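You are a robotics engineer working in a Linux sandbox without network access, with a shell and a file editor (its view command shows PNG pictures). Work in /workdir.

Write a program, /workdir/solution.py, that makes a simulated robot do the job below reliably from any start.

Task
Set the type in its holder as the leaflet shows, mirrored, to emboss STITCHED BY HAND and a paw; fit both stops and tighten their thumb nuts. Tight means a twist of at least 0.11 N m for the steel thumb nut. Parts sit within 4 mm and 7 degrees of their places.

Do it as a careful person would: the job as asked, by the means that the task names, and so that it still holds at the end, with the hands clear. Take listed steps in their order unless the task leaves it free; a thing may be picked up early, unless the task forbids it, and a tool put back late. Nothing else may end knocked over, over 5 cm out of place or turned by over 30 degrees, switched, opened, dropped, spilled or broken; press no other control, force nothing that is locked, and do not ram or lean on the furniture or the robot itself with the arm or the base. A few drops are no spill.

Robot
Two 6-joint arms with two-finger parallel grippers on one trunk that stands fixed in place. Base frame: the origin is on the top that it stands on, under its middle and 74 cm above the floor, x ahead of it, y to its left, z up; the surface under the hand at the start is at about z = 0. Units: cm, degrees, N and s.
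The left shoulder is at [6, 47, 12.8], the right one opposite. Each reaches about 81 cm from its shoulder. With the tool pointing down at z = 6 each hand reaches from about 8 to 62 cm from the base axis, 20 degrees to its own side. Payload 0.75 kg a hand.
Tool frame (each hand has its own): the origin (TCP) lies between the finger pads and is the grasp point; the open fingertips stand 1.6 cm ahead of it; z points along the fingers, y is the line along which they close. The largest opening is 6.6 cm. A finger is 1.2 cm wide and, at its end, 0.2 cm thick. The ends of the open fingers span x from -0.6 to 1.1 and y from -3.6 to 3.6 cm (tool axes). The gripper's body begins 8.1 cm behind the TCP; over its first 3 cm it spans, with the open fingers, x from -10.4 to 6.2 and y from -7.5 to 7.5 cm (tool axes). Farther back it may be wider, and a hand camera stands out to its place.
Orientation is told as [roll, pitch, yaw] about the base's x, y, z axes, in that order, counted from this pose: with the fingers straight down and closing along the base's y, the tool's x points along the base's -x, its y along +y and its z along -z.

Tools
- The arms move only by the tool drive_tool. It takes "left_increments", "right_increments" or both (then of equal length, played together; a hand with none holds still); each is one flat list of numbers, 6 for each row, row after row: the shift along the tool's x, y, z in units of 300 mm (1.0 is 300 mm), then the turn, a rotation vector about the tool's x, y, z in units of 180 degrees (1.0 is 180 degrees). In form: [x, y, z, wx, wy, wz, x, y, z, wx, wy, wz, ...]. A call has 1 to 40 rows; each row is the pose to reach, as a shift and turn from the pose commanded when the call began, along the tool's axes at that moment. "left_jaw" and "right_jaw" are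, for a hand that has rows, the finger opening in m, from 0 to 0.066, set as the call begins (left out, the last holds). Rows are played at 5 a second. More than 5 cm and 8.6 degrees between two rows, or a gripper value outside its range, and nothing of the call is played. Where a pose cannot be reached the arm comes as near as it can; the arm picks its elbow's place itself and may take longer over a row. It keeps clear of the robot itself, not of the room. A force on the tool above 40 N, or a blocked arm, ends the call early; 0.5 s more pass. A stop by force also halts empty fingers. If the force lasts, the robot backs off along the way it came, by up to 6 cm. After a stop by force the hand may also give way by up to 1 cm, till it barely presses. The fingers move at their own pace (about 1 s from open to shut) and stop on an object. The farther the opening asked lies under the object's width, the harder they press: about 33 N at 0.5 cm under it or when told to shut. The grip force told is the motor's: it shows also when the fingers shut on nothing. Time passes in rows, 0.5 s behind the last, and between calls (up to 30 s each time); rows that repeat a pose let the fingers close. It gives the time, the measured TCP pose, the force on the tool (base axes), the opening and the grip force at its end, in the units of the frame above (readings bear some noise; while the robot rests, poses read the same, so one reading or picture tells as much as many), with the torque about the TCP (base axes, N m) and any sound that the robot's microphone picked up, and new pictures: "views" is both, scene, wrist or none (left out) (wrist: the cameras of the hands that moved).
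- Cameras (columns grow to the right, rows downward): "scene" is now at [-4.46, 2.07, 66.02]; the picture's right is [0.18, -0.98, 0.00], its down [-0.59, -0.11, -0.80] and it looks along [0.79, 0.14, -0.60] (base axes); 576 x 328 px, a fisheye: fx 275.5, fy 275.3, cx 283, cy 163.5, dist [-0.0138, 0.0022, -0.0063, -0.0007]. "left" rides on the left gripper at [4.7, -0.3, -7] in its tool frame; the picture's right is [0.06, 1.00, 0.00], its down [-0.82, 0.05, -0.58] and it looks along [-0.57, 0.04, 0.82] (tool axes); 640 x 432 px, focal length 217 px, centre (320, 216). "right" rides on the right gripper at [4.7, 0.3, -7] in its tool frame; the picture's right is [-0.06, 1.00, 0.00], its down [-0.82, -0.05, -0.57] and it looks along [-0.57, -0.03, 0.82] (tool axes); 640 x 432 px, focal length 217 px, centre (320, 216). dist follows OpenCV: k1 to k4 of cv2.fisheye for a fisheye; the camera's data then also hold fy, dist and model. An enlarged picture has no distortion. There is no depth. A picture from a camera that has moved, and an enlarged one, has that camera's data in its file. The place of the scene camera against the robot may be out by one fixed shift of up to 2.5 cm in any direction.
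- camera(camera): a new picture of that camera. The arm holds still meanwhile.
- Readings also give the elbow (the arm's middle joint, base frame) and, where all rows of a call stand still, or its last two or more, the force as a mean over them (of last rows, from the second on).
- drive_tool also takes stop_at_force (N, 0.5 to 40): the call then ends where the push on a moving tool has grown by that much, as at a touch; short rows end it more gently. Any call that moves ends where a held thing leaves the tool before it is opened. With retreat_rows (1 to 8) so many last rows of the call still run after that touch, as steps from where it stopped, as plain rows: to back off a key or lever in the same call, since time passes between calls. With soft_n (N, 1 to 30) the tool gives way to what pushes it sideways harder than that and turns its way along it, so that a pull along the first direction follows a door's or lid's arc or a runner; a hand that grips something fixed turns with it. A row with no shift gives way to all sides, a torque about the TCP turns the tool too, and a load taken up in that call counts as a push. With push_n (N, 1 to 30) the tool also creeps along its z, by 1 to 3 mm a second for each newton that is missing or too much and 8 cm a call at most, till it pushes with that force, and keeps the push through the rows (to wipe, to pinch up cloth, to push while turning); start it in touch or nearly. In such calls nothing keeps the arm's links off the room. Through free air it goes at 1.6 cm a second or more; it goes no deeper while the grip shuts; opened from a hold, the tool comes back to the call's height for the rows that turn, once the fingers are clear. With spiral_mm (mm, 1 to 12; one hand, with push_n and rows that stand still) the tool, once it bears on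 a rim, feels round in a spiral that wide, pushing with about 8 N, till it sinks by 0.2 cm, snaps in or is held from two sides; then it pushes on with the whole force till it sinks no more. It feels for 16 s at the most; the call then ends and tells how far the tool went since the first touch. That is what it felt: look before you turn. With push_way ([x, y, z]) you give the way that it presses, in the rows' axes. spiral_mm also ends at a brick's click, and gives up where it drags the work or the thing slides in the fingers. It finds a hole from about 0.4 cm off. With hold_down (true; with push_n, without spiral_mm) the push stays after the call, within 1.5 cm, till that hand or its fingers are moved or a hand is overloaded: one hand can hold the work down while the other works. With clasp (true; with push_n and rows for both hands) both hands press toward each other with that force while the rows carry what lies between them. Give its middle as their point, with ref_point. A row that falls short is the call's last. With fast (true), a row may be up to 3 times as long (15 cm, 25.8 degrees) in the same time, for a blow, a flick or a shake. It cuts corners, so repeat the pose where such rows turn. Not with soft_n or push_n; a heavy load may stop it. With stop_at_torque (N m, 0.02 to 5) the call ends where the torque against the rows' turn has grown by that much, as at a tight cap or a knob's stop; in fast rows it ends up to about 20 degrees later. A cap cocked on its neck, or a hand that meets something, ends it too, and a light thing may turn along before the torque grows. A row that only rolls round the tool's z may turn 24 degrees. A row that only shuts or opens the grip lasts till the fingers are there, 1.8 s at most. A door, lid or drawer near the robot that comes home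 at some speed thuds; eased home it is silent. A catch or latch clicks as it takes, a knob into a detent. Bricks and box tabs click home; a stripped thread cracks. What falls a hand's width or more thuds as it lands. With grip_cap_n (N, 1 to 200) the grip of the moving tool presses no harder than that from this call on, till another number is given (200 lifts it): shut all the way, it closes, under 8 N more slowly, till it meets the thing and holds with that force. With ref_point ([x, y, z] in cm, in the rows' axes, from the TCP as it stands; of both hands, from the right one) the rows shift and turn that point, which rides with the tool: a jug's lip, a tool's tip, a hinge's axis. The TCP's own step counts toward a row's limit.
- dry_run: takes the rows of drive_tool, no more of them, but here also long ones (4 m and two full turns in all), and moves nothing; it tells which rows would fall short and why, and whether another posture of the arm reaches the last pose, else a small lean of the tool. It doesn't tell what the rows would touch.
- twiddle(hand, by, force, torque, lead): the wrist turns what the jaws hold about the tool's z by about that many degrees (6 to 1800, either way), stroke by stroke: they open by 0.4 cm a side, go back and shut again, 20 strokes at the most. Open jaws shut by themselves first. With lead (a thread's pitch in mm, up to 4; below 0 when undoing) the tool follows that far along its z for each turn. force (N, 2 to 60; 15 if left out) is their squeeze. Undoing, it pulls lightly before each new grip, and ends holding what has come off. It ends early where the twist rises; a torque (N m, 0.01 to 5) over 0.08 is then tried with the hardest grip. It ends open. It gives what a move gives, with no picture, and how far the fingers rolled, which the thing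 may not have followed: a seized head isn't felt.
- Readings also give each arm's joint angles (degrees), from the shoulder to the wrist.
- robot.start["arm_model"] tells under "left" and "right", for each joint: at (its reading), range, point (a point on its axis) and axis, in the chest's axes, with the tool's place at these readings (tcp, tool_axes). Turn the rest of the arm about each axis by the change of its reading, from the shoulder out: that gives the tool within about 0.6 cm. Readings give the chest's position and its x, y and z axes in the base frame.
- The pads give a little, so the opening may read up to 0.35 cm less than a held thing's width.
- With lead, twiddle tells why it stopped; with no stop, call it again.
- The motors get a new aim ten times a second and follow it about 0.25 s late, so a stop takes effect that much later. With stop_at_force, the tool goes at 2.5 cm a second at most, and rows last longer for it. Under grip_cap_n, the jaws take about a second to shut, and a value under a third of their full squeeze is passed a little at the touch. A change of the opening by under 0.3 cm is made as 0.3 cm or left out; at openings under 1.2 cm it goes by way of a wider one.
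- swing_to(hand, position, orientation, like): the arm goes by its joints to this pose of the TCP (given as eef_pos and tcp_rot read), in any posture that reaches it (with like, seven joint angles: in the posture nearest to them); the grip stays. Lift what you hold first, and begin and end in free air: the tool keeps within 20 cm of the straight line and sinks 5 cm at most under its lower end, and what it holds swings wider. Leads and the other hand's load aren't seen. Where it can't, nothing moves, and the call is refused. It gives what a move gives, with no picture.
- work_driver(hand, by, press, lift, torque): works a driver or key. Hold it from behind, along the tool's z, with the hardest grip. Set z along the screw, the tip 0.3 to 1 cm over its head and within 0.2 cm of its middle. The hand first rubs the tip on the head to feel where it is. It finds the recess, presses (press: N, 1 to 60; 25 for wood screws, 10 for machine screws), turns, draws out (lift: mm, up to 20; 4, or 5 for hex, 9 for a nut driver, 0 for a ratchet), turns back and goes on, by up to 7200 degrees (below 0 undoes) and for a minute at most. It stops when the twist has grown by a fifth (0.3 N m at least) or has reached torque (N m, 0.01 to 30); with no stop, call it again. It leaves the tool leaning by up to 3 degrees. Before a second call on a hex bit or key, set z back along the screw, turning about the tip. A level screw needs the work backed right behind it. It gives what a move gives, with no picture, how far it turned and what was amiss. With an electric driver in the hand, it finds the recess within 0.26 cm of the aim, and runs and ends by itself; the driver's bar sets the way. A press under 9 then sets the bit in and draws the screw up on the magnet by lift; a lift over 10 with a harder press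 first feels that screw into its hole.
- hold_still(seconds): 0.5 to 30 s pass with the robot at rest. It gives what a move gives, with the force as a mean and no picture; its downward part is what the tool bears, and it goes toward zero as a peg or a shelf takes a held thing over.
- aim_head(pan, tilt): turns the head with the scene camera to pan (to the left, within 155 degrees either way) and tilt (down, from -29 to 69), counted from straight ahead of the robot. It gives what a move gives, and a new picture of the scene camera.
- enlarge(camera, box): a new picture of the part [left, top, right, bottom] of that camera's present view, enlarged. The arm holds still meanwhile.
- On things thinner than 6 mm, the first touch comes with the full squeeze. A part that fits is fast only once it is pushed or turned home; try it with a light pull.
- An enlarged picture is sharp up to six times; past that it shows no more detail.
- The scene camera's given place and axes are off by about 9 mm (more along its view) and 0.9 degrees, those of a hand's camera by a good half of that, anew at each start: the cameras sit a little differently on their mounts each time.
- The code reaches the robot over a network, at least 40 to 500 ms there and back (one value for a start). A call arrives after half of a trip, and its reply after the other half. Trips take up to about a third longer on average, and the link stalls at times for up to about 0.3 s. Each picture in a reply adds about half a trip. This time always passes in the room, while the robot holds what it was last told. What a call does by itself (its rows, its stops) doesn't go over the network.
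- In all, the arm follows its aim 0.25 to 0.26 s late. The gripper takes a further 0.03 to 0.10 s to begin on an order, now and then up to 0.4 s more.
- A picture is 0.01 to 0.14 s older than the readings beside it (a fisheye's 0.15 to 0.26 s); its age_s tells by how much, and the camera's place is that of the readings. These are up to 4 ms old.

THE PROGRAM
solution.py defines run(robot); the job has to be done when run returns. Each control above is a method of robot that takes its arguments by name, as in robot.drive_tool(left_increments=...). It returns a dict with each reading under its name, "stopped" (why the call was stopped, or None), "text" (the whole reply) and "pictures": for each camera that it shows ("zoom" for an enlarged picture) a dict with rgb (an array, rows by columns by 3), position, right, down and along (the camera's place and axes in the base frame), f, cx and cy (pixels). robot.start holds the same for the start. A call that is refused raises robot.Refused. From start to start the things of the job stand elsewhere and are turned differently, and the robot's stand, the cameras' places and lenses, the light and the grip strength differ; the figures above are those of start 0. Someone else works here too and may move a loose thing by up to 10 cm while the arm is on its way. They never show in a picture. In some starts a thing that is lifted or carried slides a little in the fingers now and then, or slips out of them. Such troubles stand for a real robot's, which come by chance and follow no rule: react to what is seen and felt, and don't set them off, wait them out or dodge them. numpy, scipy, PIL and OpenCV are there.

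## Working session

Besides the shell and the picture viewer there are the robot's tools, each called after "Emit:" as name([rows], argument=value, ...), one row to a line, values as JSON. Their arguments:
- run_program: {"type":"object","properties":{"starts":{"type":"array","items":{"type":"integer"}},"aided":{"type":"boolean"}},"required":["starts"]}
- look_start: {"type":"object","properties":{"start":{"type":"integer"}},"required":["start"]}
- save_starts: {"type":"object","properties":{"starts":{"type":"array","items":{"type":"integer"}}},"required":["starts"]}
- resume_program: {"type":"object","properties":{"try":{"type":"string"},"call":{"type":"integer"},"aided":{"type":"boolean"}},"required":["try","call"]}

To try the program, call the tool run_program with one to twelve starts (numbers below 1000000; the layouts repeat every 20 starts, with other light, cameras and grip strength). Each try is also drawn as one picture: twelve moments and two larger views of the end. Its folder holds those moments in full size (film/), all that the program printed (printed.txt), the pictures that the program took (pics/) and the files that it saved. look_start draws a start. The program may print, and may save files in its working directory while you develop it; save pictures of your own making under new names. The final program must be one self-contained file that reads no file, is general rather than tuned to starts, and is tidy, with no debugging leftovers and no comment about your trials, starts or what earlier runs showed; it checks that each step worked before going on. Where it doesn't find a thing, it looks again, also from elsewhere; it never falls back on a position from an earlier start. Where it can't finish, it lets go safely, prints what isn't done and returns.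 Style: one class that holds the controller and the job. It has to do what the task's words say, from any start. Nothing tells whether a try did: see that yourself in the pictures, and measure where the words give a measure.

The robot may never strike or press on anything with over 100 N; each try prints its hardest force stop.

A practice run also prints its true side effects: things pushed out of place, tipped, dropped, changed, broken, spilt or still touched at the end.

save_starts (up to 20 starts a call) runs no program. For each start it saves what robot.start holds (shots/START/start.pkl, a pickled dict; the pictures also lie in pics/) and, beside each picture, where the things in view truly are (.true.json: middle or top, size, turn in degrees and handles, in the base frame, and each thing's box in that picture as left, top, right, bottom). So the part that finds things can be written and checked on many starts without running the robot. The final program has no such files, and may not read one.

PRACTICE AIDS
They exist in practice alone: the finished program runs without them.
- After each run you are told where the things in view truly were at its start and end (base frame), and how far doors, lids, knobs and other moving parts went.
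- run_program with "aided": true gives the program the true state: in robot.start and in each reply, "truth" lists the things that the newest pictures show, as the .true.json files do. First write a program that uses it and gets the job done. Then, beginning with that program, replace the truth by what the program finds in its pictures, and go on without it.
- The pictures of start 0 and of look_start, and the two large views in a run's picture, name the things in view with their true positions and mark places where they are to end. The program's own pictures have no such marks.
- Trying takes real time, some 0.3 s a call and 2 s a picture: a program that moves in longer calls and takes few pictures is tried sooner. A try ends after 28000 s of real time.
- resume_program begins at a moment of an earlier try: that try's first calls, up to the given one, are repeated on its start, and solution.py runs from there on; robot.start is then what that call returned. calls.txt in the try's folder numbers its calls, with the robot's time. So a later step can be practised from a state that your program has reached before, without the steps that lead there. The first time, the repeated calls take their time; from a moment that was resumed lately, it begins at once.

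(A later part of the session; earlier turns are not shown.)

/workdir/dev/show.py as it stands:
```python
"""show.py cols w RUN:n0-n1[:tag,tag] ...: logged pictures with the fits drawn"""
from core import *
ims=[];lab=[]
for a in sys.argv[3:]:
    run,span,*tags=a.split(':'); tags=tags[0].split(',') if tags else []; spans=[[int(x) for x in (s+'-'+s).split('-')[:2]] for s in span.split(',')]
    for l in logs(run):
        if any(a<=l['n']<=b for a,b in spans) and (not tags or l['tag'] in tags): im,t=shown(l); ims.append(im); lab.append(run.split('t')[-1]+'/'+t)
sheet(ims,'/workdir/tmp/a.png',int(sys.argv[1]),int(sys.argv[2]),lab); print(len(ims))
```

Emit:
run_program(starts=[41,43,44,48,49,50,51,52,54,56,57,58], aided=true)

```text
start 41: the program ran to its end; ended at 4822 s after 4416 calls; force stops 0; side effects: none; picture: runs/019_start41/film.png
truly, at the start (base frame, cm): type holder middle [34.5, 7.9, 1.4], turned -177.0 degrees; letter s block middle [42.8, -25.6, 2.0], turned -51.0 degrees; letter t block middle [30.2, 35.2, 2.0], turned -87.0 degrees; letter i block middle [42.9, -17.3, 2.0], turned 84.0 degrees; letter t block middle [31.5, 44.0, 0.8], turned -17.0 degrees; letter c block middle [36.2, 36.7, 2.0], turned -153.0 degrees; letter h block middle [47.3, -38.5, 0.8], turned 7.0 degrees; letter e block middle [27.7, 29.8, 2.0], turned 107.0 degrees; letter d block middle [29.2, -36.9, 2.0], turned -6.0 degrees; letter b block middle [31.4, -9.5, 0.7], turned -166.0 degrees; letter y block middle [34.2, 18.0, 2.0], turned 146.0 degrees; space block middle [47.5, 35.5, 0.4], turned -130.0 degrees; letter h block middle [32.6, -31.7, 2.0], turned 62.0 degrees; letter a block middle [30.1, -19.4, 2.0], turned -165.0 degrees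; letter n block middle [27.1, 17.7, 2.0], turned 124.0 degrees; letter d block middle [26.0, -15.2, 2.0], turned -16.0 degrees
truly, at the end (base frame, cm): type holder middle [32.1, 12.2, 1.4], turned -152.0 degrees; letter s block middle [26.5, 6.7, 2.0], turned -152.0 degrees; letter h block middle [27.7, 12.4, 2.0], turned -152.0 degrees; letter e block middle [34.2, 10.8, 2.0], turned -152.0 degrees; letter b block middle [24.4, 10.5, 2.0], turned -152.0 degrees; letter d block middle [35.5, 11.5, 2.0], turned -152.0 degrees; paw block middle [33.4, 15.4, 2.0], turned -152.0 degrees; blue line stop middle [38.4, 13.1, 1.3], turned -151.0 degrees; blue line stop middle [36.4, 17.0, 1.3], turned -152.0 degrees; steel thumb nut middle [39.4, 13.7, 2.3], turned -56.0 degrees; steel thumb nut middle [37.4, 17.5, 2.4], turned -154.0 degrees; first type board middle [31.0, 32.9, 0.4], turned -85.0 degrees; second type board middle [32.6, -24.2, 0.4], turned -88.0 degrees
 637   814 Setback: the fingers did not close on the space
1288  1572 Setback: stopped in row 3 (right hand): the held thing left the tool; the commanded pose 
1299  1588 Setback: the holder is not where it was
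1447  1719 Setback: the fingers did not close on the nut
2046  2393 Setback: the nut does not get tight
2495  2859 Setback: the nut does not get tight
2986  3363 Setback: the nut does not get tight
3440  3832 Setback: the nut does not get tight
3898  4304 Setback: the nut does not get tight
4416  4822 Not done: nut
4416  4822 real 5629 cpu 145 done 20 twist 0.16 0.09

start 43: the program ran to its end; ended at 1651 s after 1735 calls; force stops 0; side effects: none; picture: runs/019_start43/film.png
truly, at the start (base frame, cm): type holder middle [36.6, -7.7, 1.4], turned 105.0 degrees; letter s block middle [45.7, -39.1, 2.0], turned -74.0 degrees; letter t block middle [42.5, 12.1, 2.0], turned -166.0 degrees; letter i block middle [30.2, -26.2, 2.0], turned 21.0 degrees; letter t block middle [33.4, 5.7, 0.8], turned -79.0 degrees; letter c block middle [39.5, 25.8, 2.0], turned 73.0 degrees; letter h block middle [39.8, -18.3, 1.0], turned 11.0 degrees; letter e block middle [28.9, 34.8, 1.0], turned -23.0 degrees; letter d block middle [26.1, -25.4, 2.0], turned 60.0 degrees; letter b block middle [37.9, -34.3, 2.0], turned -115.0 degrees; letter y block middle [42.1, 31.1, 2.0], turned -16.0 degrees; space block middle [30.9, 15.5, 1.7], turned -16.0 degrees; letter h block middle [38.5, -48.7, 1.0], turned -169.0 degrees; letter a block middle [34.3, -35.9, 2.0], turned -96.0 degrees; letter n block middle [28.6, 19.7, 2.0], turned 72.0 degrees; letter d block middle [31.5, -31.3, 2.0], turned -139.0 degrees
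truly, at the end (base frame, cm): type holder middle [35.4, -8.5, 1.4], turned 96.0 degrees; letter s block middle [32.4, -1.4, 2.0], turned 96.0 degrees; letter t block middle [32.5, -2.9, 2.0], turned 96.0 degrees; letter i block middle [32.7, -4.1, 2.0], turned -84.0 degrees; letter t block middle [32.8, -5.3, 2.0], turned 96.0 degrees; letter c block middle [33.0, -6.9, 2.0], turned 96.0 degrees; letter h block middle [33.1, -8.5, 2.0], turned 96.0 degrees; letter e block middle [33.4, -10.0, 2.0], turned 96.0 degrees; letter d block middle [33.5, -11.5, 2.0], turned 96.0 degrees; letter b block middle [36.7, -0.8, 2.0], turned 96.0 degrees; letter y block middle [36.9, -2.3, 2.0], turned 96.0 degrees; space block middle [37.0, -3.4, 1.7], turned -84.0 degrees; letter h block middle [37.2, -4.6, 2.0], turned 96.0 degrees; letter a block middle [37.3, -6.2, 2.0], turned 96.0 degrees; letter n block middle [37.5, -7.8, 2.0], turned -84.0 degrees; letter d block middle [37.7, -9.4, 2.0], turned 96.0 degrees
 302   327 Setback: the T is not to be seen in the fingers
 631   559 Setback: the T is not in sight
1735  1651 The type is set and both nuts are tight.
1735  1651 real 1724 cpu 103 done 20 twist 0.20 0.26

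start 44: the program ran to its end; ended at 1653 s after 1464 calls; force stops 0; side effects: none; picture: runs/019_start44/film.png
truly, at the start (base frame, cm): type holder middle [32.5, -2.0, 1.4], turned -90.0 degrees; letter s block middle [27.3, -29.7, 2.0], turned -82.0 degrees; letter t block middle [26.8, 24.8, 2.0], turned 121.0 degrees; letter i block middle [38.7, -30.7, 2.0], turned 125.0 degrees; letter t block middle [29.9, 33.8, 2.0], turned -83.0 degrees; letter c block middle [27.8, 29.6, 2.0], turned 91.0 degrees; letter h block middle [37.7, -36.4, 2.0], turned -79.0 degrees; letter e block middle [44.6, 21.1, 2.0], turned -177.0 degrees; letter d block middle [30.2, -25.1, 2.0], turned 126.0 degrees; letter b block middle [47.0, -27.9, 0.7], turned 168.0 degrees; letter y block middle [35.1, 24.6, 2.0], turned -98.0 degrees; space block middle [43.8, 17.1, 1.7], turned -32.0 degrees; letter h block middle [29.0, -41.0, 2.0], turned -14.0 degrees; letter a block middle [37.5, -20.5, 2.0], turned -134.0 degrees; letter n block middle [30.4, 13.0, 2.0], turned 109.0 degrees; letter d block middle [36.0, -40.2, 2.0], turned 154.0 degrees
truly, at the end (base frame, cm): type holder middle [31.1, -0.4, 1.4], turned -82.0 degrees; letter s block middle [34.2, -7.5, 2.0], turned -82.0 degrees; letter t block middle [33.7, -3.5, 2.0], turned -82.0 degrees; letter i block middle [33.9, -4.8, 2.0], turned 98.0 degrees; letter t block middle [34.0, -6.0, 2.0], turned -82.0 degrees; letter c block middle [33.5, -2.0, 2.0], turned -82.0 degrees; letter h block middle [33.3, -0.4, 2.0], turned -82.0 degrees; letter e block middle [33.1, 1.1, 2.0], turned -82.0 degrees; letter d block middle [32.9, 2.6, 2.0], turned -82.0 degrees; letter b block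 middle [29.9, -8.1, 2.0], turned -82.0 degrees; letter y block middle [29.6, -6.7, 2.0], turned -82.0 degrees; space block middle [29.5, -5.6, 1.7], turned 98.0 degrees; letter h block middle [29.4, -4.4, 2.0], turned -82.0 degrees; letter a block middle [29.2, -2.8, 2.0], turned -82.0 degrees; letter n block middle [29.0, -1.2, 2.0], turned 98.0 degrees; letter d block middle [28.7, 0.4, 2.0], turned -82.0 degrees
 163   194 Setback: stopped in row 9 (left hand): the held thing left the tool; the commanded pose i
1464  1653 The type is set and both nuts are tight.
1464  1653 real 1676 cpu 71 done 20 twist 0.21 0.24

start 48: the program ran to its end; ended at 1812 s after 1592 calls; force stops 0; side effects: none; picture: runs/019_start48/film.png
truly, at the start (base frame, cm): type holder middle [34.8, 5.6, 1.4], turned -4.0 degrees; letter s block middle [40.4, -32.4, 2.0], turned 12.0 degrees; letter t block middle [41.2, 30.9, 2.0], turned -176.0 degrees; letter i block middle [33.4, -13.2, 0.5], turned -97.0 degrees; letter t block middle [40.4, 37.7, 2.0], turned 150.0 degrees; letter c block middle [34.5, 26.8, 2.0], turned -79.0 degrees; letter h block middle [28.3, -38.8, 2.0], turned 180.0 degrees; letter e block middle [26.1, 16.9, 2.0], turned -29.0 degrees; letter d block middle [36.8, -34.7, 2.0], turned -40.0 degrees; letter b block middle [29.5, -14.6, 0.7], turned 70.0 degrees; letter y block middle [38.9, 25.1, 2.0], turned 71.0 degrees; space block middle [29.6, 19.7, 1.7], turned 145.0 degrees; letter h block middle [49.0, -29.7, 1.0], turned -75.0 degrees; letter a block middle [43.7, -39.3, 2.0], turned -89.0 degrees; letter n block middle [29.9, 23.4, 2.0], turned -77.0 degrees; letter d block middle [39.7, -21.9, 2.0], turned -169.0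 degrees
truly, at the end (base frame, cm): type holder middle [34.3, 6.8, 1.4], turned -11.0 degrees; letter s block middle [42.0, 7.5, 2.0], turned -11.0 degrees; letter t block middle [38.1, 8.3, 2.0], turned -11.0 degrees; letter i block middle [39.3, 8.0, 2.0], turned -11.0 degrees; letter t block middle [40.5, 7.8, 2.0], turned -11.0 degrees; letter c block middle [36.5, 8.6, 2.0], turned -11.0 degrees; letter h block middle [35.0, 8.9, 2.0], turned -11.0 degrees; letter e block middle [33.5, 9.1, 2.0], turned -11.0 degrees; letter d block middle [32.8, 4.8, 2.0], turned -11.0 degrees; letter b block middle [41.2, 3.2, 2.0], turned -11.0 degrees; letter y block middle [39.8, 3.5, 2.0], turned -11.0 degrees; space block middle [38.7, 3.7, 1.7], turned -11.0 degrees; letter h block middle [37.5, 3.9, 2.0], turned -11.0 degrees; letter a block middle [35.9, 4.2, 2.0], turned -11.0 degrees; letter n block middle [34.3, 4.5, 2.0], turned 169.0 degrees; letter d block middle [32.0, 9.4, 2.0], turned -11.0 degrees
 136   158 Setback: stopped in row 1 (right hand): the held thing left the tool; the commanded pose 
 237   278 Setback: the 1.6 is not to be seen in the fingers
 286   356 Setback: stopped in row 4 (left hand): the held thing left the tool; the commanded pose i
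 589   749 Setback: the 1.6 is not to be seen in the fingers
1592  1812 The type is set and both nuts are tight.
1592  1812 real 1848 cpu 88 done 20 twist 0.18 0.18

start 49: the program ran to its end; ended at 2172 s after 2225 calls; force stops 0; side effects: none; picture: runs/019_start49/film.png
truly, at the start (base frame, cm): type holder middle [36.6, -1.1, 1.4], turned -149.0 degrees; letter s block middle [45.3, -27.6, 2.0], turned -165.0 degrees; letter t block middle [35.2, 26.3, 2.0], turned -81.0 degrees; letter i block middle [41.8, -32.1, 2.0], turned 178.0 degrees; letter t block middle [26.7, 12.6, 2.0], turned 86.0 degrees; letter c block middle [41.2, 11.8, 2.0], turned -87.0 degrees; letter h block middle [39.3, -40.5, 2.0], turned -74.0 degrees; letter e block middle [47.4, 32.6, 0.7], turned 82.0 degrees; letter d block middle [40.1, -28.2, 2.0], turned 139.0 degrees; letter b block middle [40.0, -19.0, 2.0], turned 87.0 degrees; letter y block middle [30.5, 17.5, 2.0], turned -17.0 degrees; space block middle [37.5, 12.9, 1.7], turned 171.0 degrees; letter h block middle [46.0, -32.8, 2.0], turned -18.0 degrees; letter a block middle [48.6, -39.2, 1.0], turned 67.0 degrees; letter n block middle [32.9, 9.7, 1.0], turned 14.0 degrees; letter d block middle [35.4, -14.8, 1.0], turned -170.0 degrees
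truly, at the end (base frame, cm): type holder middle [35.2, 2.0, 1.4], turned -144.0 degrees; letter s block middle [30.4, -4.1, 2.0], turned -144.0 degrees; letter t block middle [31.7, -3.2, 2.0], turned -144.0 degrees; letter i block middle [32.7, -2.5, 2.0], turned -144.0 degrees; letter t block middle [33.7, -1.8, 2.0], turned -144.0 degrees; letter c block middle [35.0, -0.9, 2.0], turned -144.0 degrees; letter h block middle [36.2, 0.1, 2.0], turned -144.0 degrees; letter e block middle [37.5, 1.0, 2.0], turned -144.0 degrees; letter d block middle [38.7, 1.8, 2.0], turned -144.0 degrees; letter b block middle [27.8, -0.5, 2.0], turned -144.0 degrees; letter y block middle [29.0, 0.3, 2.0], turned -144.0 degrees; space block middle [30.0, 1.0, 1.7], turned 36.0 degrees; letter h block middle [30.9, 1.7, 2.0], turned -144.0 degrees; letter a block middle [32.2, 2.6, 2.0], turned -144.0 degrees; letter n block middle [33.6, 3.5, 2.0], turned -144.0 degrees; letter d block middle [34.9, 4.5, 2.0], turned -144.0 degrees
 648   704 Setback: stopped in row 3 (right hand): the held thing left the tool; the commanded pose 
 696   765 Setback: the 1.6 is not where it was
 764   843 Setback: stopped in row 6 (right hand): the held thing left the tool; the commanded pose 
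 813   905 Setback: the 1.6 is not where it was
1005  1061 Setback: the A is not in sight
1054  1105 Setback: the 1.6 is not where it was
1212  1220 Setback: the A is not in sight
1654  1601 Setback: the stop does not go into its place
2225  2172 The type is set and both nuts are tight.
2225  2172 real 2178 cpu 118 done 20 twist 0.16 0.17

start 50: the program ran to its end; ended at 1834 s after 1415 calls; force stops 0; side effects: none; picture: runs/019_start50/film.png
truly, at the start (base frame, cm): type holder middle [37.5, 3.4, 1.4], turned 176.0 degrees; letter s block middle [47.2, -43.3, 0.8], turned 27.0 degrees; letter t block middle [36.0, 25.2, 2.0], turned -163.0 degrees; letter i block middle [27.2, -23.4, 2.0], turned -163.0 degrees; letter t block middle [37.2, 36.1, 2.0], turned -112.0 degrees; letter c block middle [31.6, 16.2, 2.0], turned -70.0 degrees; letter h block middle [31.2, -40.5, 2.0], turned -106.0 degrees; letter e block middle [42.2, 39.2, 0.7], turned 99.0 degrees; letter d block middle [26.9, -17.6, 2.0], turned 66.0 degrees; letter b block middle [38.7, -30.1, 2.0], turned -50.0 degrees; letter y block middle [32.7, 32.7, 2.0], turned 45.0 degrees; space block middle [26.6, 36.5, 1.7], turned 175.0 degrees; letter h block middle [30.8, -34.0, 2.0], turned -10.0 degrees; letter a block middle [36.9, -38.2, 2.0], turned -9.0 degrees; letter n block middle [48.7, 22.2, 1.0], turned 88.0 degrees; letter d block middle [44.2, -31.9, 2.0], turned -11.0 degrees
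truly, at the end (base frame, cm): type holder middle [34.7, 7.4, 1.4], turned -176.0 degrees; letter s block middle [27.4, 4.7, 2.0], turned -176.0 degrees; letter c block middle [32.9, 5.1, 2.0], turned -176.0 degrees; letter h block middle [34.5, 5.2, 2.0], turned -176.0 degrees; letter e block middle [36.1, 5.3, 2.0], turned -176.0 degrees; letter d block middle [37.6, 5.4, 2.0], turned -176.0 degrees; letter b block middle [27.0, 9.1, 2.0], turned -176.0 degrees; letter h block middle [30.8, 9.3, 2.0], turned -176.0 degrees; letter d block middle [35.6, 9.7, 2.0], turned -176.0 degrees; paw block middle [37.2, 9.8, 2.0], turned -176.0 degrees; blue line stop middle [40.8, 5.7, 1.3], turned -176.0 degrees; blue line stop middle [40.4, 10.1, 1.3], turned -176.0 degrees; steel thumb nut middle [42.0, 5.8, 2.3], turned 69.0 degrees; steel thumb nut middle [41.7, 10.2, 2.3], turned 29.0 degrees; second type board middle [32.5, -28.5, 0.4], turned -90.0 degrees; first type board middle [32.3, 25.0, 0.4], turned -89.0 degrees
 142   205 Setback: the 1.6 is not where it was
1415  1834 The type is set and both nuts are tight.
1415  1834 real 1787 cpu 75 done 20 twist 0.17 0.18

start 51: the program ran to its end; ended at 2102 s after 1485 calls; force stops 0; side effects: none; picture: runs/019_start51/film.png
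truly, at the start (base frame, cm): type holder middle [33.5, -3.1, 1.4], turned 35.0 degrees; letter s block middle [26.1, -35.2, 2.0], turned 134.0 degrees; letter t block middle [39.8, 25.0, 2.0], turned 134.0 degrees; letter i block middle [44.5, -35.3, 2.0], turned -122.0 degrees; letter t block middle [28.6, 27.3, 2.0], turned 28.0 degrees; letter c block middle [34.4, 39.8, 1.0], turned -11.0 degrees; letter h block middle [41.2, -21.9, 2.0], turned 44.0 degrees; letter e block middle [37.3, 40.0, 0.7], turned 173.0 degrees; letter d block middle [35.8, -15.7, 0.8], turned -20.0 degrees; letter b block middle [31.2, -28.4, 2.0], turned -22.0 degrees; letter y block middle [35.3, 25.5, 2.0], turned 90.0 degrees; space block middle [27.1, 20.7, 1.7], turned -57.0 degrees; letter h block middle [31.4, -16.0, 0.8], turned -130.0 degrees; letter a block middle [47.4, -43.4, 0.8], turned 115.0 degrees; letter n block middle [43.2, 18.6, 2.0], turned -116.0 degrees; letter d block middle [38.0, -41.8, 2.0], turned -29.0 degrees
truly, at the end (base frame, cm): type holder middle [32.7, -5.4, 1.4], turned 38.0 degrees; letter s block middle [37.3, 0.9, 2.0], turned 38.0 degrees; letter t block middle [34.1, -1.6, 2.0], turned 38.0 degrees; letter i block middle [35.1, -0.8, 2.0], turned 38.0 degrees; letter t block middle [36.1, 0.0, 2.0], turned 38.0 degrees; letter c block middle [32.9, -2.5, 2.0], turned 38.0 degrees; letter h block middle [31.6, -3.5, 2.0], turned 38.0 degrees; letter e block middle [30.5, -4.4, 2.0], turned 38.0 degrees; letter d block middle [33.3, -7.8, 2.0], turned 38.0 degrees; letter b block middle [40.0, -2.5, 2.0], turned 38.0 degrees; letter y block middle [38.9, -3.4, 2.0], turned 38.0 degrees; space block middle [38.0, -4.1, 1.7], turned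 38.0 degrees; letter h block middle [37.0, -4.8, 2.0], turned 38.0 degrees; letter a block middle [35.8, -5.8, 2.0], turned 38.0 degrees; letter n block middle [34.5, -6.8, 2.0], turned 38.0 degrees; letter d block middle [29.2, -5.3, 2.0], turned 38.0 degrees
1485  2102 The type is set and both nuts are tight.
1485  2102 real 1947 cpu 79 done 20 twist 0.21 0.17

start 52: the program ran to its end; ended at 1691 s after 1526 calls; force stops 0; side effects: none; picture: runs/019_start52/film.png
truly, at the start (base frame, cm): type holder middle [32.5, -2.0, 1.4], turned -90.0 degrees; letter s block middle [26.2, -25.1, 2.0], turned 2.0 degrees; letter t block middle [49.3, 29.6, 1.0], turned -76.0 degrees; letter i block middle [43.4, -31.6, 2.0], turned -129.0 degrees; letter t block middle [32.5, 35.1, 2.0], turned -1.0 degrees; letter c block middle [32.1, 30.9, 2.0], turned -114.0 degrees; letter h block middle [33.7, -18.5, 2.0], turned -48.0 degrees; letter e block middle [30.4, 18.9, 2.0], turned -45.0 degrees; letter d block middle [32.0, -35.6, 2.0], turned -136.0 degrees; letter b block middle [46.5, -36.5, 1.0], turned -104.0 degrees; letter y block middle [47.2, 18.0, 0.8], turned 91.0 degrees; space block middle [44.0, 12.8, 1.7], turned -80.0 degrees; letter h block middle [41.9, -24.2, 2.0], turned -161.0 degrees; letter a block middle [38.0, -41.2, 2.0], turned -54.0 degrees; letter n block middle [30.1, 23.5, 2.0], turned 73.0 degrees; letter d block middle [40.2, -21.0, 2.0], turned 100.0 degrees
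truly, at the end (base frame, cm): type holder middle [31.6, -1.4, 1.4], turned -86.0 degrees; letter s block middle [34.3, -8.7, 2.0], turned -86.0 degrees; letter t block middle [34.0, -4.7, 2.0], turned -86.0 degrees; letter i block middle [34.1, -5.9, 2.0], turned -86.0 degrees; letter t block middle [34.2, -7.2, 2.0], turned -86.0 degrees; letter c block middle [33.9, -3.1, 2.0], turned -86.0 degrees; letter h block middle [29.6, -5.2, 2.0], turned -86.0 degrees; letter e block middle [33.8, -0.1, 2.0], turned -86.0 degrees; letter d block middle [29.4, -0.4, 2.0], turned -86.0 degrees; letter b block middle [29.9, -9.0, 2.0], turned -86.0 degrees; letter y block middle [29.8, -7.6, 2.0], turned -86.0 degrees; space block middle [29.8, -6.4, 1.7], turned 94.0 degrees; letter h block middle [33.8, -1.6, 2.0], turned -86.0 degrees; letter a block middle [29.6, -3.6, 2.0], turned -86.0 degrees; letter n block middle [29.4, -2.0, 2.0], turned 94.0 degrees; letter d block middle [33.7, 1.4, 2.0], turned -86.0 degrees
 184   206 Setback: the T is not where it was
 308   380 Setback: the 1.5 is not where it was
 344   445 Setback: the fingers did not close on the 1.5
1526  1691 The type is set and both nuts are tight.
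1526  1691 real 1688 cpu 84 done 20 twist 0.17 0.23

start 54: the program ran to its end; ended at 1673 s after 1751 calls; force stops 0; side effects: none; picture: runs/019_start54/film.png
truly, at the start (base frame, cm): type holder middle [32.5, -2.0, 1.4], turned -90.0 degrees; letter s block middle [28.1, -38.7, 2.0], turned 54.0 degrees; letter t block middle [39.2, 36.1, 2.0], turned -174.0 degrees; letter i block middle [31.0, -28.9, 2.0], turned 145.0 degrees; letter t block middle [40.2, 9.0, 0.8], turned -88.0 degrees; letter c block middle [40.7, 21.6, 2.0], turned 151.0 degrees; letter h block middle [47.3, -26.0, 1.5], turned -128.0 degrees; letter e block middle [34.0, 37.5, 1.2], turned 86.0 degrees; letter d block middle [43.3, -39.6, 2.0], turned -164.0 degrees; letter b block middle [39.9, -13.4, 0.7], turned 3.0 degrees; letter y block middle [25.9, 25.8, 2.0], turned -127.0 degrees; space block middle [38.2, 28.9, 1.7], turned -112.0 degrees; letter h block middle [47.4, -34.9, 1.0], turned -98.0 degrees; letter a block middle [31.7, -21.8, 2.0], turned -1.0 degrees; letter n block middle [44.9, 13.0, 2.0], turned 86.0 degrees; letter d block middle [36.0, -25.4, 2.0], turned -115.0 degrees
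truly, at the end (base frame, cm): type holder middle [31.5, -0.8, 1.4], turned -86.0 degrees; letter s block middle [34.2, -8.0, 2.0], turned -86.0 degrees; letter t block middle [33.9, -4.0, 2.0], turned -86.0 degrees; letter i block middle [34.0, -5.3, 2.0], turned 94.0 degrees; letter t block middle [34.2, -6.5, 2.0], turned -86.0 degrees; letter c block middle [33.8, -2.5, 2.0], turned -86.0 degrees; letter h block middle [33.7, -0.9, 2.0], turned -86.0 degrees; letter e block middle [33.6, 0.7, 2.0], turned -85.0 degrees; letter d block middle [29.2, 0.2, 2.0], turned -86.0 degrees; letter b block middle [29.9, -8.4, 2.0], turned -86.0 degrees; letter y block middle [29.7, -6.9, 2.0], turned -86.0 degrees; space block middle [29.7, -5.8, 1.7], turned -86.0 degrees; letter h block middle [29.6, -4.6, 2.0], turned -86.0 degrees; letter a block middle [29.5, -3.0, 2.0], turned -86.0 degrees; letter n block middle [29.3, -1.4, 2.0], turned 94.0 degrees; letter d block middle [33.5, 2.3, 2.0], turned -86.0 degrees
 177   188 Setback: stopped in row 3 (left hand): the held thing left the tool; the commanded pose i
 498   524 Setback: stopped in row 3 (left hand): the held thing left the tool; the commanded pose i
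1092  1093 Setback: stopped in row 1 (right hand): the held thing left the tool; the commanded pose 
1751  1673 The type is set and both nuts are tight.
1751  1673 real 1681 cpu 104 done 20 twist 0.21 0.18

start 56: the program ran to its end; ended at 1681 s after 1352 calls; force stops 0; side effects: none; picture: runs/019_start56/film.png
truly, at the start (base frame, cm): type holder middle [35.0, -5.3, 1.4], turned 167.0 degrees; letter s block middle [26.2, -24.8, 2.0], turned 169.0 degrees; letter t block middle [47.1, 10.8, 0.8], turned 86.0 degrees; letter i block middle [32.9, -32.7, 2.0], turned 94.0 degrees; letter t block middle [30.2, 17.9, 2.0], turned -111.0 degrees; letter c block middle [45.3, 20.0, 2.0], turned 67.0 degrees; letter h block middle [26.9, -43.9, 1.0], turned 2.0 degrees; letter e block middle [31.7, 13.6, 2.0], turned 4.0 degrees; letter d block middle [44.2, -26.2, 2.0], turned -167.0 degrees; letter b block middle [30.7, -39.0, 2.0], turned -82.0 degrees; letter y block middle [31.8, 29.9, 2.0], turned 16.0 degrees; space block middle [41.6, 37.3, 0.9], turned -94.0 degrees; letter h block middle [35.9, -39.4, 2.0], turned -56.0 degrees; letter a block middle [41.7, -39.3, 2.0], turned 60.0 degrees; letter n block middle [36.1, 30.0, 2.0], turned 43.0 degrees; letter d block middle [40.2, -25.8, 2.0], turned 24.0 degrees
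truly, at the end (base frame, cm): type holder middle [34.3, -6.7, 1.4], turned 158.0 degrees; letter s block middle [26.6, -6.0, 2.0], turned 158.0 degrees; letter t block middle [30.3, -7.5, 2.0], turned 158.0 degrees; letter i block middle [29.1, -7.1, 2.0], turned 158.0 degrees; letter t block middle [28.0, -6.6, 2.0], turned 158.0 degrees; letter c block middle [31.8, -8.0, 2.0], turned 158.0 degrees; letter h block middle [31.7, -3.3, 2.0], turned 158.0 degrees; letter e block middle [34.7, -9.2, 2.0], turned 159.0 degrees; letter d block middle [36.1, -9.8, 2.0], turned 158.0 degrees; letter b block middle [28.2, -1.9, 2.0], turned 158.0 degrees; letter y block middle [29.5, -2.5, 2.0], turned 158.0 degrees; space block middle [30.6, -2.9, 1.7], turned 158.0 degrees; letter h block middle [33.3, -8.7, 2.0], turned 158.0 degrees; letter a block middle [33.2, -3.9, 2.0], turned 158.0 degrees; letter n block middle [34.7, -4.4, 2.0], turned -22.0 degrees; letter d block middle [36.2, -5.1, 2.0], turned 158.0 degrees
1352  1681 The type is set and both nuts are tight.
1352  1681 real 1649 cpu 72 done 20 twist 0.17 0.19

start 57: the program ran to its end; ended at 2078 s after 1655 calls; force stops 0; side effects: none; picture: runs/019_start57/film.png
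truly, at the start (base frame, cm): type holder middle [35.3, -3.7, 1.4], turned 35.0 degrees; letter s block middle [41.8, -36.0, 2.0], turned -12.0 degrees; letter t block middle [26.6, 28.3, 2.0], turned 59.0 degrees; letter i block middle [30.2, -24.5, 2.0], turned -110.0 degrees; letter t block middle [30.0, 36.5, 2.0], turned 34.0 degrees; letter c block middle [33.4, 39.8, 1.0], turned -179.0 degrees; letter h block middle [28.7, -18.5, 2.0], turned 177.0 degrees; letter e block middle [30.9, 22.1, 2.0], turned -120.0 degrees; letter d block middle [41.3, -40.2, 2.0], turned 121.0 degrees; letter b block middle [45.8, -34.0, 2.0], turned -102.0 degrees; letter y block middle [45.9, 22.2, 2.0], turned -67.0 degrees; space block middle [40.2, 26.1, 1.7], turned -85.0 degrees; letter h block middle [31.2, -43.7, 1.0], turned 169.0 degrees; letter a block middle [32.3, -28.1, 2.0], turned 8.0 degrees; letter n block middle [34.2, 10.2, 0.8], turned 161.0 degrees; letter d block middle [42.3, -21.6, 2.0], turned -148.0 degrees
truly, at the end (base frame, cm): type holder middle [33.6, -6.1, 1.4], turned 39.0 degrees; letter s block middle [38.0, 0.3, 2.0], turned 39.0 degrees; letter t block middle [36.9, -0.7, 2.0], turned 39.0 degrees; letter i block middle [35.9, -1.4, 2.0], turned 39.0 degrees; letter t block middle [35.0, -2.3, 2.0], turned 39.0 degrees; letter c block middle [33.7, -3.2, 2.0], turned 39.0 degrees; letter h block middle [32.5, -4.2, 2.0], turned 39.0 degrees; letter e block middle [31.3, -5.2, 2.0], turned 39.0 degrees; letter d block middle [30.0, -6.1, 2.0], turned 39.0 degrees; letter b block middle [40.8, -3.1, 2.0], turned 39.0 degrees; letter y block middle [39.7, -4.0, 2.0], turned 39.0 degrees; space block middle [38.8, -4.8, 1.7], turned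 -141.0 degrees; letter h block middle [37.9, -5.5, 2.0], turned 39.0 degrees; letter a block middle [36.6, -6.5, 2.0], turned 39.0 degrees; letter n block middle [35.4, -7.6, 2.0], turned 39.0 degrees; letter d block middle [34.2, -8.6, 2.0], turned 39.0 degrees
 155   195 Setback: the S is not where it was
 193   245 Setback: stopped in row 3 (left hand): the held thing left the tool; the commanded pose i
 706   934 Setback: stopped in row 3 (right hand): the held thing left the tool; the commanded pose 
1655  2078 The type is set and both nuts are tight.
1655  2078 real 1975 cpu 206 done 20 twist 0.18 0.18

start 58: the program ran to its end; ended at 1556 s after 1440 calls; force stops 0; side effects: none; picture: runs/019_start58/film.png
truly, at the start (base frame, cm): type holder middle [37.0, -0.7, 1.4], turned 176.0 degrees; letter s block middle [26.3, -27.6, 2.0], turned -96.0 degrees; letter t block middle [42.4, 12.3, 2.0], turned -177.0 degrees; letter i block middle [46.0, -28.5, 0.5], turned 35.0 degrees; letter t block middle [28.3, 12.7, 2.0], turned 75.0 degrees; letter c block middle [38.0, 13.4, 2.0], turned 123.0 degrees; letter h block middle [42.4, -24.7, 2.0], turned 126.0 degrees; letter e block middle [35.8, 38.5, 0.7], turned -5.0 degrees; letter d block middle [26.9, -31.4, 2.0], turned 149.0 degrees; letter b block middle [42.3, -37.3, 2.0], turned -178.0 degrees; letter y block middle [48.6, 29.9, 0.8], turned 173.0 degrees; space block middle [45.3, 39.0, 0.4], turned 25.0 degrees; letter h block middle [44.4, -17.8, 2.0], turned 32.0 degrees; letter a block middle [30.6, -23.1, 2.0], turned -43.0 degrees; letter n block middle [31.1, 20.7, 2.0], turned 133.0 degrees; letter d block middle [37.0, -29.4, 2.0], turned -81.0 degrees
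truly, at the end (base frame, cm): type holder middle [33.2, 0.4, 1.4], turned 176.0 degrees; letter s block middle [25.6, -1.4, 2.0], turned 176.0 degrees; letter t block middle [27.1, -1.4, 2.0], turned 176.0 degrees; letter i block middle [28.4, -1.5, 2.0], turned 176.0 degrees; letter t block middle [29.6, -1.6, 2.0], turned 176.0 degrees; letter c block middle [31.2, -1.7, 2.0], turned 176.0 degrees; letter h block middle [32.8, -1.8, 2.0], turned 176.0 degrees; letter e block middle [34.3, -1.9, 2.0], turned 176.0 degrees; letter d block middle [35.8, -2.0, 2.0], turned 176.0 degrees; letter b block middle [25.9, 3.1, 2.0], turned 176.0 degrees; letter h block middle [29.7, 2.8, 2.0], turned 177.0 degrees; letter a block middle [31.3, 2.7, 2.0], turned 177.0 degrees; letter n block middle [32.9, 2.6, 2.0], turned 176.0 degrees; letter d block middle [34.5, 2.5, 2.0], turned 176.0 degrees; paw block middle [36.1, 2.4, 2.0], turned 176.0 degrees; blue line stop middle [39.4, 2.2, 1.3], turned 176.0 degrees
 916  1016 Setback: the fingers did not close on the stop
1440  1556 The type is set and both nuts are tight.
1440  1556 real 1553 cpu 86 done 20 twist 0.22 0.21
```

```bash
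cd /workdir; rm -rf runs/019_*/pics; du -sh runs/019_* | tail -3; awk '$1>1180 && $1<1760' runs/019_start41/trace.txt | grep "==\|stroke\|fitted nut\|holder\|STOP\|SOUND\|spot\|Setb\|gauge nut" | cut -c1-220
```

```text
37M	runs/019_start56
43M	runs/019_start57
43M	runs/019_start58
1182  1453   stroke 0.040 fr 0.022 grip 29 gap 1.87 [42.38  6.64  3.99] [-0.06  0.12 -0.08] 2 2 5 0 2 3 2 0 4 2 -1 6 0 5 7 7
1186  1458  fitted nut [ 0.02  0.05  0.39 -0.27 -0.03 -0.14] c0.80
1206  1478   stroke 0.012 fr 0.022 grip 30 gap 1.87 [42.43  6.75  3.93] [-0.03  0.09 -0.05] 2 -1 1 5 4 0 0 3 -3 3 -3 -1 5 -1 -2 9
1210  1483  fitted nut [ 0.02  0.06  0.31 -0.4   0.12 -0.01] c0.81
1229  1503   stroke 0.028 fr 0.022 grip 29 gap 1.87 [42.27  7.01  3.52] [-0.11  0.16 -0.06] 0 5 4 6 1 0 -2 0 6 3 4 3 4 1 2 3
1233  1508  fitted nut [ 0.01  0.04  0.19 -0.38 -0.08 -0.08] c0.80
1253  1529   stroke 0.022 fr 0.022 grip 28 gap 1.87 [42.44  6.94  4.16] [ 0.03  0.12 -0.06] -2 2 0 5 5 2 0 3 5 5 0 0 2 3 5 4
1257  1534  fitted nut [ 0.01  0.05  0.13 -0.31  0.04 -0.15] c0.82
1276  1553   stroke 0.157 fr 0.022 grip 28 gap 1.87 [42.3   7.19  3.86] [ 0.05 -0.04 -0.01] 2 1 5 2 8 0 4 11 .20 .18 .15 .15 .14 .20 .20
1278  1556 == advance nut
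1288  1572 STOP drive_tool stopped in row 3 (right hand): the held thing left the tool; the commanded pose is now the
1288  1572 Setback: stopped in row 3 (right hand): the held thing left the tool; the commanded pose is now the measured one
1294  1578   spot [36.1   7.78] -175 [-1.06  1.1   0.03 -0.26  0.07 -0.5 ]
1299  1588 Setback: the holder is not where it was
1305  1593   spot [35.01  8.51] -174 [ 1.03 -0.82  0.    0.    0.    1.08]
1360  1619  fitted nut [ 0.02 -0.01  0.15  0.23  0.18 -0.46] c0.73
1360  1619 == advance nut
1363  1623 == advance nut
1366  1626 == advance nut
1369  1628 == advance nut
1372  1631 == advance nut
1375  1633 == advance nut
1379  1638 == advance nut
1382  1642 == advance nut
1385  1645 == advance nut
1389  1650 == advance nut
1392  1652 == advance nut
1395  1654 == advance nut
1438  1700 == advance nut
1447  1719 Setback: the fingers did not close on the nut
1453  1732   spot [35.19  8.85] -174 [-0.23 -0.13  0.05  0.1   0.14 -0.21]
1501  1760  fitted nut [ 0.01 -0.01  0.17  0.31  0.28 -0.5 ] c0.79
1501  1760 == advance nut
1505  1767 == advance nut
1508  1771 == advance nut
1511  1774 == advance nut
1515  1779 == advance nut
1518  1782 == advance nut
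1521  1784 == advance nut
1524  1788 == advance nut
1578  1839 == advance nut
1596  1877 == advance nut
1612  1902 == advance nut
1628  1930 == advance nut
1644  1964   gauge nut [-0.07 -0.05  3.76]
1647  1966   gauge nut [ 0.1  -0.08  2.71]
1650  1968   gauge nut [-0.02 -0.09  1.37]
1653  1970   gauge nut [ 0.05 -0.13  1.22]
1656  1972   gauge nut [-0.02  0.27  1.54]
1660  1974   gauge nut [-0.   -0.07  0.38]
1663  1981 == advance nut
1675  1994  fitted nut [-0.01 -0.04  0.16  0.09  0.05 -0.29] c0.83
1694  2014   stroke 0.003 fr 0.035 grip 29 gap 1.87 [41.75 11.64  3.82] [ 0.01 -0.05  0.15] 1 6 4 2 -4 3 0 2 -1 -6 4 3 1 -2 1 -2
1698  2019  fitted nut [ 0.01  0.06  0.05 -0.23  0.04  0.03] c0.81
1717  2039   stroke 0.000 fr 0.035 grip 29 gap 1.87 [41.8  11.73  3.73] [-0.1  -0.09  0.09] 0 3 -1 5 1 4 3 0 2 4 -4 0 2 -2 1 -1
1721  2044  fitted nut [ 0.01  0.05  0.05 -0.19  0.01 -0.08] c0.81
1740  2064   stroke 0.000 fr 0.035 grip 29 gap 1.87 [41.81 11.69  3.61] [-0.1  -0.04  0.12] 2 2 -4 1 4 1 -1 -1 -4 -2 0 0 0 -4 2 4
1744  2069  fitted nut [ 0.02  0.03  0.07 -0.09  0.47 -0.13] c0.79
```

```bash
cd /workdir; awk '$1>1276 && $1<1665' runs/019_start41/trace.txt | grep -v "fitted [A-Z]\|fitted space\|fitted paw" | cut -c1-150 | awk 'NR<75 || NR>150' | head -110;  awk '$1>1760' runs/019_start41/trace.txt | grep "stroke" | cut -c1-200 | tail -8
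```

```text
1278  1556 == advance nut
1281  1562   examine [ 48.28 -30.56   0.97] nut 0.96 lean 90 rests 1 [ 48.35 -30.47   0.9 ]
1282  1562  inspect nut -> nut 0.96 lean 90 [ 48.35 -30.47   0.9 ]
1282  1562  plan right tilt 0 room 0.35 open 3.2 goal [ 39.44 -30.     1.81] lean 90 cpu 0.8
1288  1572 STOP drive_tool stopped in row 3 (right hand): the held thing left the tool; the commanded pose is now the
1288  1572 Setback: stopped in row 3 (right hand): the held thing left the tool; the commanded pose is now the measured one
1290  1574   touch: miss [0.08 0.04 0.91] F [-0.3, -0.8, -6.5]
1294  1578   spot [36.1   7.78] -175 [-1.06  1.1   0.03 -0.26  0.07 -0.5 ]
1296  1582  look_round [ 48.81 -30.48   5.67] leads 6
1299  1588 Setback: the holder is not where it was
1305  1593   spot [35.01  8.51] -174 [ 1.03 -0.82  0.    0.    0.    1.08]
1308  1596   examine [22.55 16.56  1.4 ] None
1309  1596   examine [33.09 16.64  1.4 ] None
1310  1596   examine [30.83 16.62  1.4 ] None
1311  1596   examine [29.15 16.64  1.4 ] None
1312  1596   examine [23.7  16.58  1.4 ] None
1313  1596   examine [26.85 16.58  1.4 ] None
1314  1596   examine [35.9  16.69  1.4 ] None
1315  1596   examine [24.87 16.6   1.4 ] None
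1315  1596  look_round [30.88  5.56  7.88] leads 11
1356  1619  fitted stop [-0.04 -0.04  0.15  1.24 -0.77  0.34] c0.75
1358  1619  fitted stop [-0.05  0.07  0.22 -0.03 -0.67 -0.27] c0.90
1360  1619  fitted nut [ 0.02 -0.01  0.15  0.23  0.18 -0.46] c0.73
1360  1619 review wrong []
1360  1619 == advance nut
1362  1623   examine [35.9  16.69  1.4 ] None
1363  1623  inspect [35.9  16.69  1.4 ] -> None
1363  1623 == advance nut
1365  1626   examine [26.85 16.58  1.4 ] None
1366  1626  inspect [26.85 16.58  1.4 ] -> None
1366  1626 == advance nut
1368  1628   examine [30.83 16.62  1.4 ] None
1369  1628  inspect [30.83 16.62  1.4 ] -> None
1369  1628 == advance nut
1371  1631   examine [33.09 16.64  1.4 ] None
1372  1631  inspect [33.09 16.64  1.4 ] -> None
1372  1631 == advance nut
1374  1633   examine [22.55 16.56  1.4 ] None
1375  1633  inspect [22.55 16.56  1.4 ] -> None
1375  1633 == advance nut
1378  1638   examine [ 40.15 -37.48   1.4 ] None
1379  1638  inspect [ 40.15 -37.48   1.4 ] -> None
1379  1638 == advance nut
1381  1642   examine [32.57 -9.76  1.4 ] None
1382  1642  inspect [32.57 -9.76  1.4 ] -> None
1382  1642 == advance nut
1384  1645   examine [ 39.58 -35.96   1.4 ] None
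1385  1645  inspect [ 39.58 -35.96   1.4 ] -> None
1385  1645 == advance nut
1388  1650   examine [35.6 25.   1.4] None
1389  1650  inspect [35.6 25.   1.4] -> None
1389  1650 == advance nut
1391  1652   examine [37.69 24.36  1.4 ] None
1392  1652  inspect [37.69 24.36  1.4 ] -> None
1392  1652 == advance nut
1394  1654   examine [35.82 23.94  1.4 ] None
1395  1654  inspect [35.82 23.94  1.4 ] -> None
1395  1654 == advance nut
1400  1660   examine [15.98 42.51  1.4 ] None
1401  1660   examine [16.17 43.97  1.4 ] None
1412  1673   examine [40.04 16.97  1.4 ] None
1415  1675   examine [20.71 16.58  1.4 ] None
1416  1675   examine [22.06 16.59  1.4 ] None
1417  1675   examine [24.75 16.6   1.4 ] None
1423  1684   examine [ 16.08 -43.56   1.4 ] None
1424  1684   examine [ 10.89 -36.9    1.4 ] None
1427  1688   examine [ 22.83 -37.33   1.4 ] None
1430  1691   examine [ 48.17 -29.62   1.4 ] nut 0.92 lean 90 rests 1 [ 48.13 -29.67   1.  ]
1438  1700 == advance nut
1440  1704   examine [ 48.13 -29.67   1.  ] nut 0.97 lean 90 rests 1 [ 48.13 -29.54   1.13]
1441  1704  inspect nut -> nut 0.97 lean 90 [ 48.13 -29.54   1.13]
1441  1704  plan right tilt 43 room 0.35 open 3.2 goal [ 40.  -30.    0.8] lean 0 cpu 0.3
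1447  1719 Setback: the fingers did not close on the nut
1453  1732   spot [35.19  8.85] -174 [-0.23 -0.13  0.05  0.1   0.14 -0.21]
4172  4578   stroke 0.058 fr 0.004 grip 29 gap 1.87 [37.98 17.51  3.58] [-0.15 -0.14  0.09] 2 5 9 .5 .1 .4 5 5 5 2 -3 -4 -1 -4 1 3 5 -1
4201  4609   stroke 0.054 fr 0.004 grip 29 gap 1.87 [38.   17.46  3.75] [-0.07 -0.08  0.11] -4 -5 2 9 .2 .2 .8 .4 .-1 .-1 0 2 -5 -2 0 4 3 6 5 6 7
4224  4634   stroke 0.047 fr 0.004 grip 29 gap 1.87 [37.93 17.59  3.64] [-0.16 -0.11  0.07] 3 0 3 3 5 6 4 1 -2 -1 3 3 5 -1 4 0
4248  4660   stroke 0.044 fr 0.004 grip 29 gap 1.87 [37.99 17.55  3.68] [-0.11 -0.08  0.08] -6 0 5 1 -1 -4 1 -2 -1 5 1 -3 3 3 5 6
4274  4688   stroke 0.048 fr 0.004 grip 29 gap 1.84 [37.95 17.58  3.72] [-0.08 -0.1   0.1 ] 0 2 -3 -1 0 -2 1 9 .6 .-1 .5 2 1 4 4 -2 5 -2
4298  4714   stroke 0.031 fr 0.004 grip 29 gap 1.87 [37.97 17.56  3.72] [-0.04 -0.05  0.16] 3 5 1 4 -2 6 -1 2 0 -6 6 0 1 5 -1 6
4328  4745   stroke 0.073 fr 0.004 grip 30 gap 1.87 [37.89 17.69  3.82] [-0.09 -0.11  0.1 ] 5 3 1 3 0 8 .5 .5 .4 3 0 0 -1 0 0 7 .10 .6 .6 .4 -4 6
4362  4780   stroke 0.091 fr 0.004 grip 29 gap 1.87 [37.72 17.96  3.54] [-0.18 -0.15  0.16] -2 8 .7 .6 .11 .11 .5 .9 .6 .4 .1 9 .5 .5 .2 0 0 4 5 0 -1 0 4 6 5 4
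```

```bash
cd /workdir; python dev/show.py 4 400 019_start41:1279-1306,1640-1676:examine,refit,see_load,see_holder,see_fitted,spot_holder
```

```text
22
```

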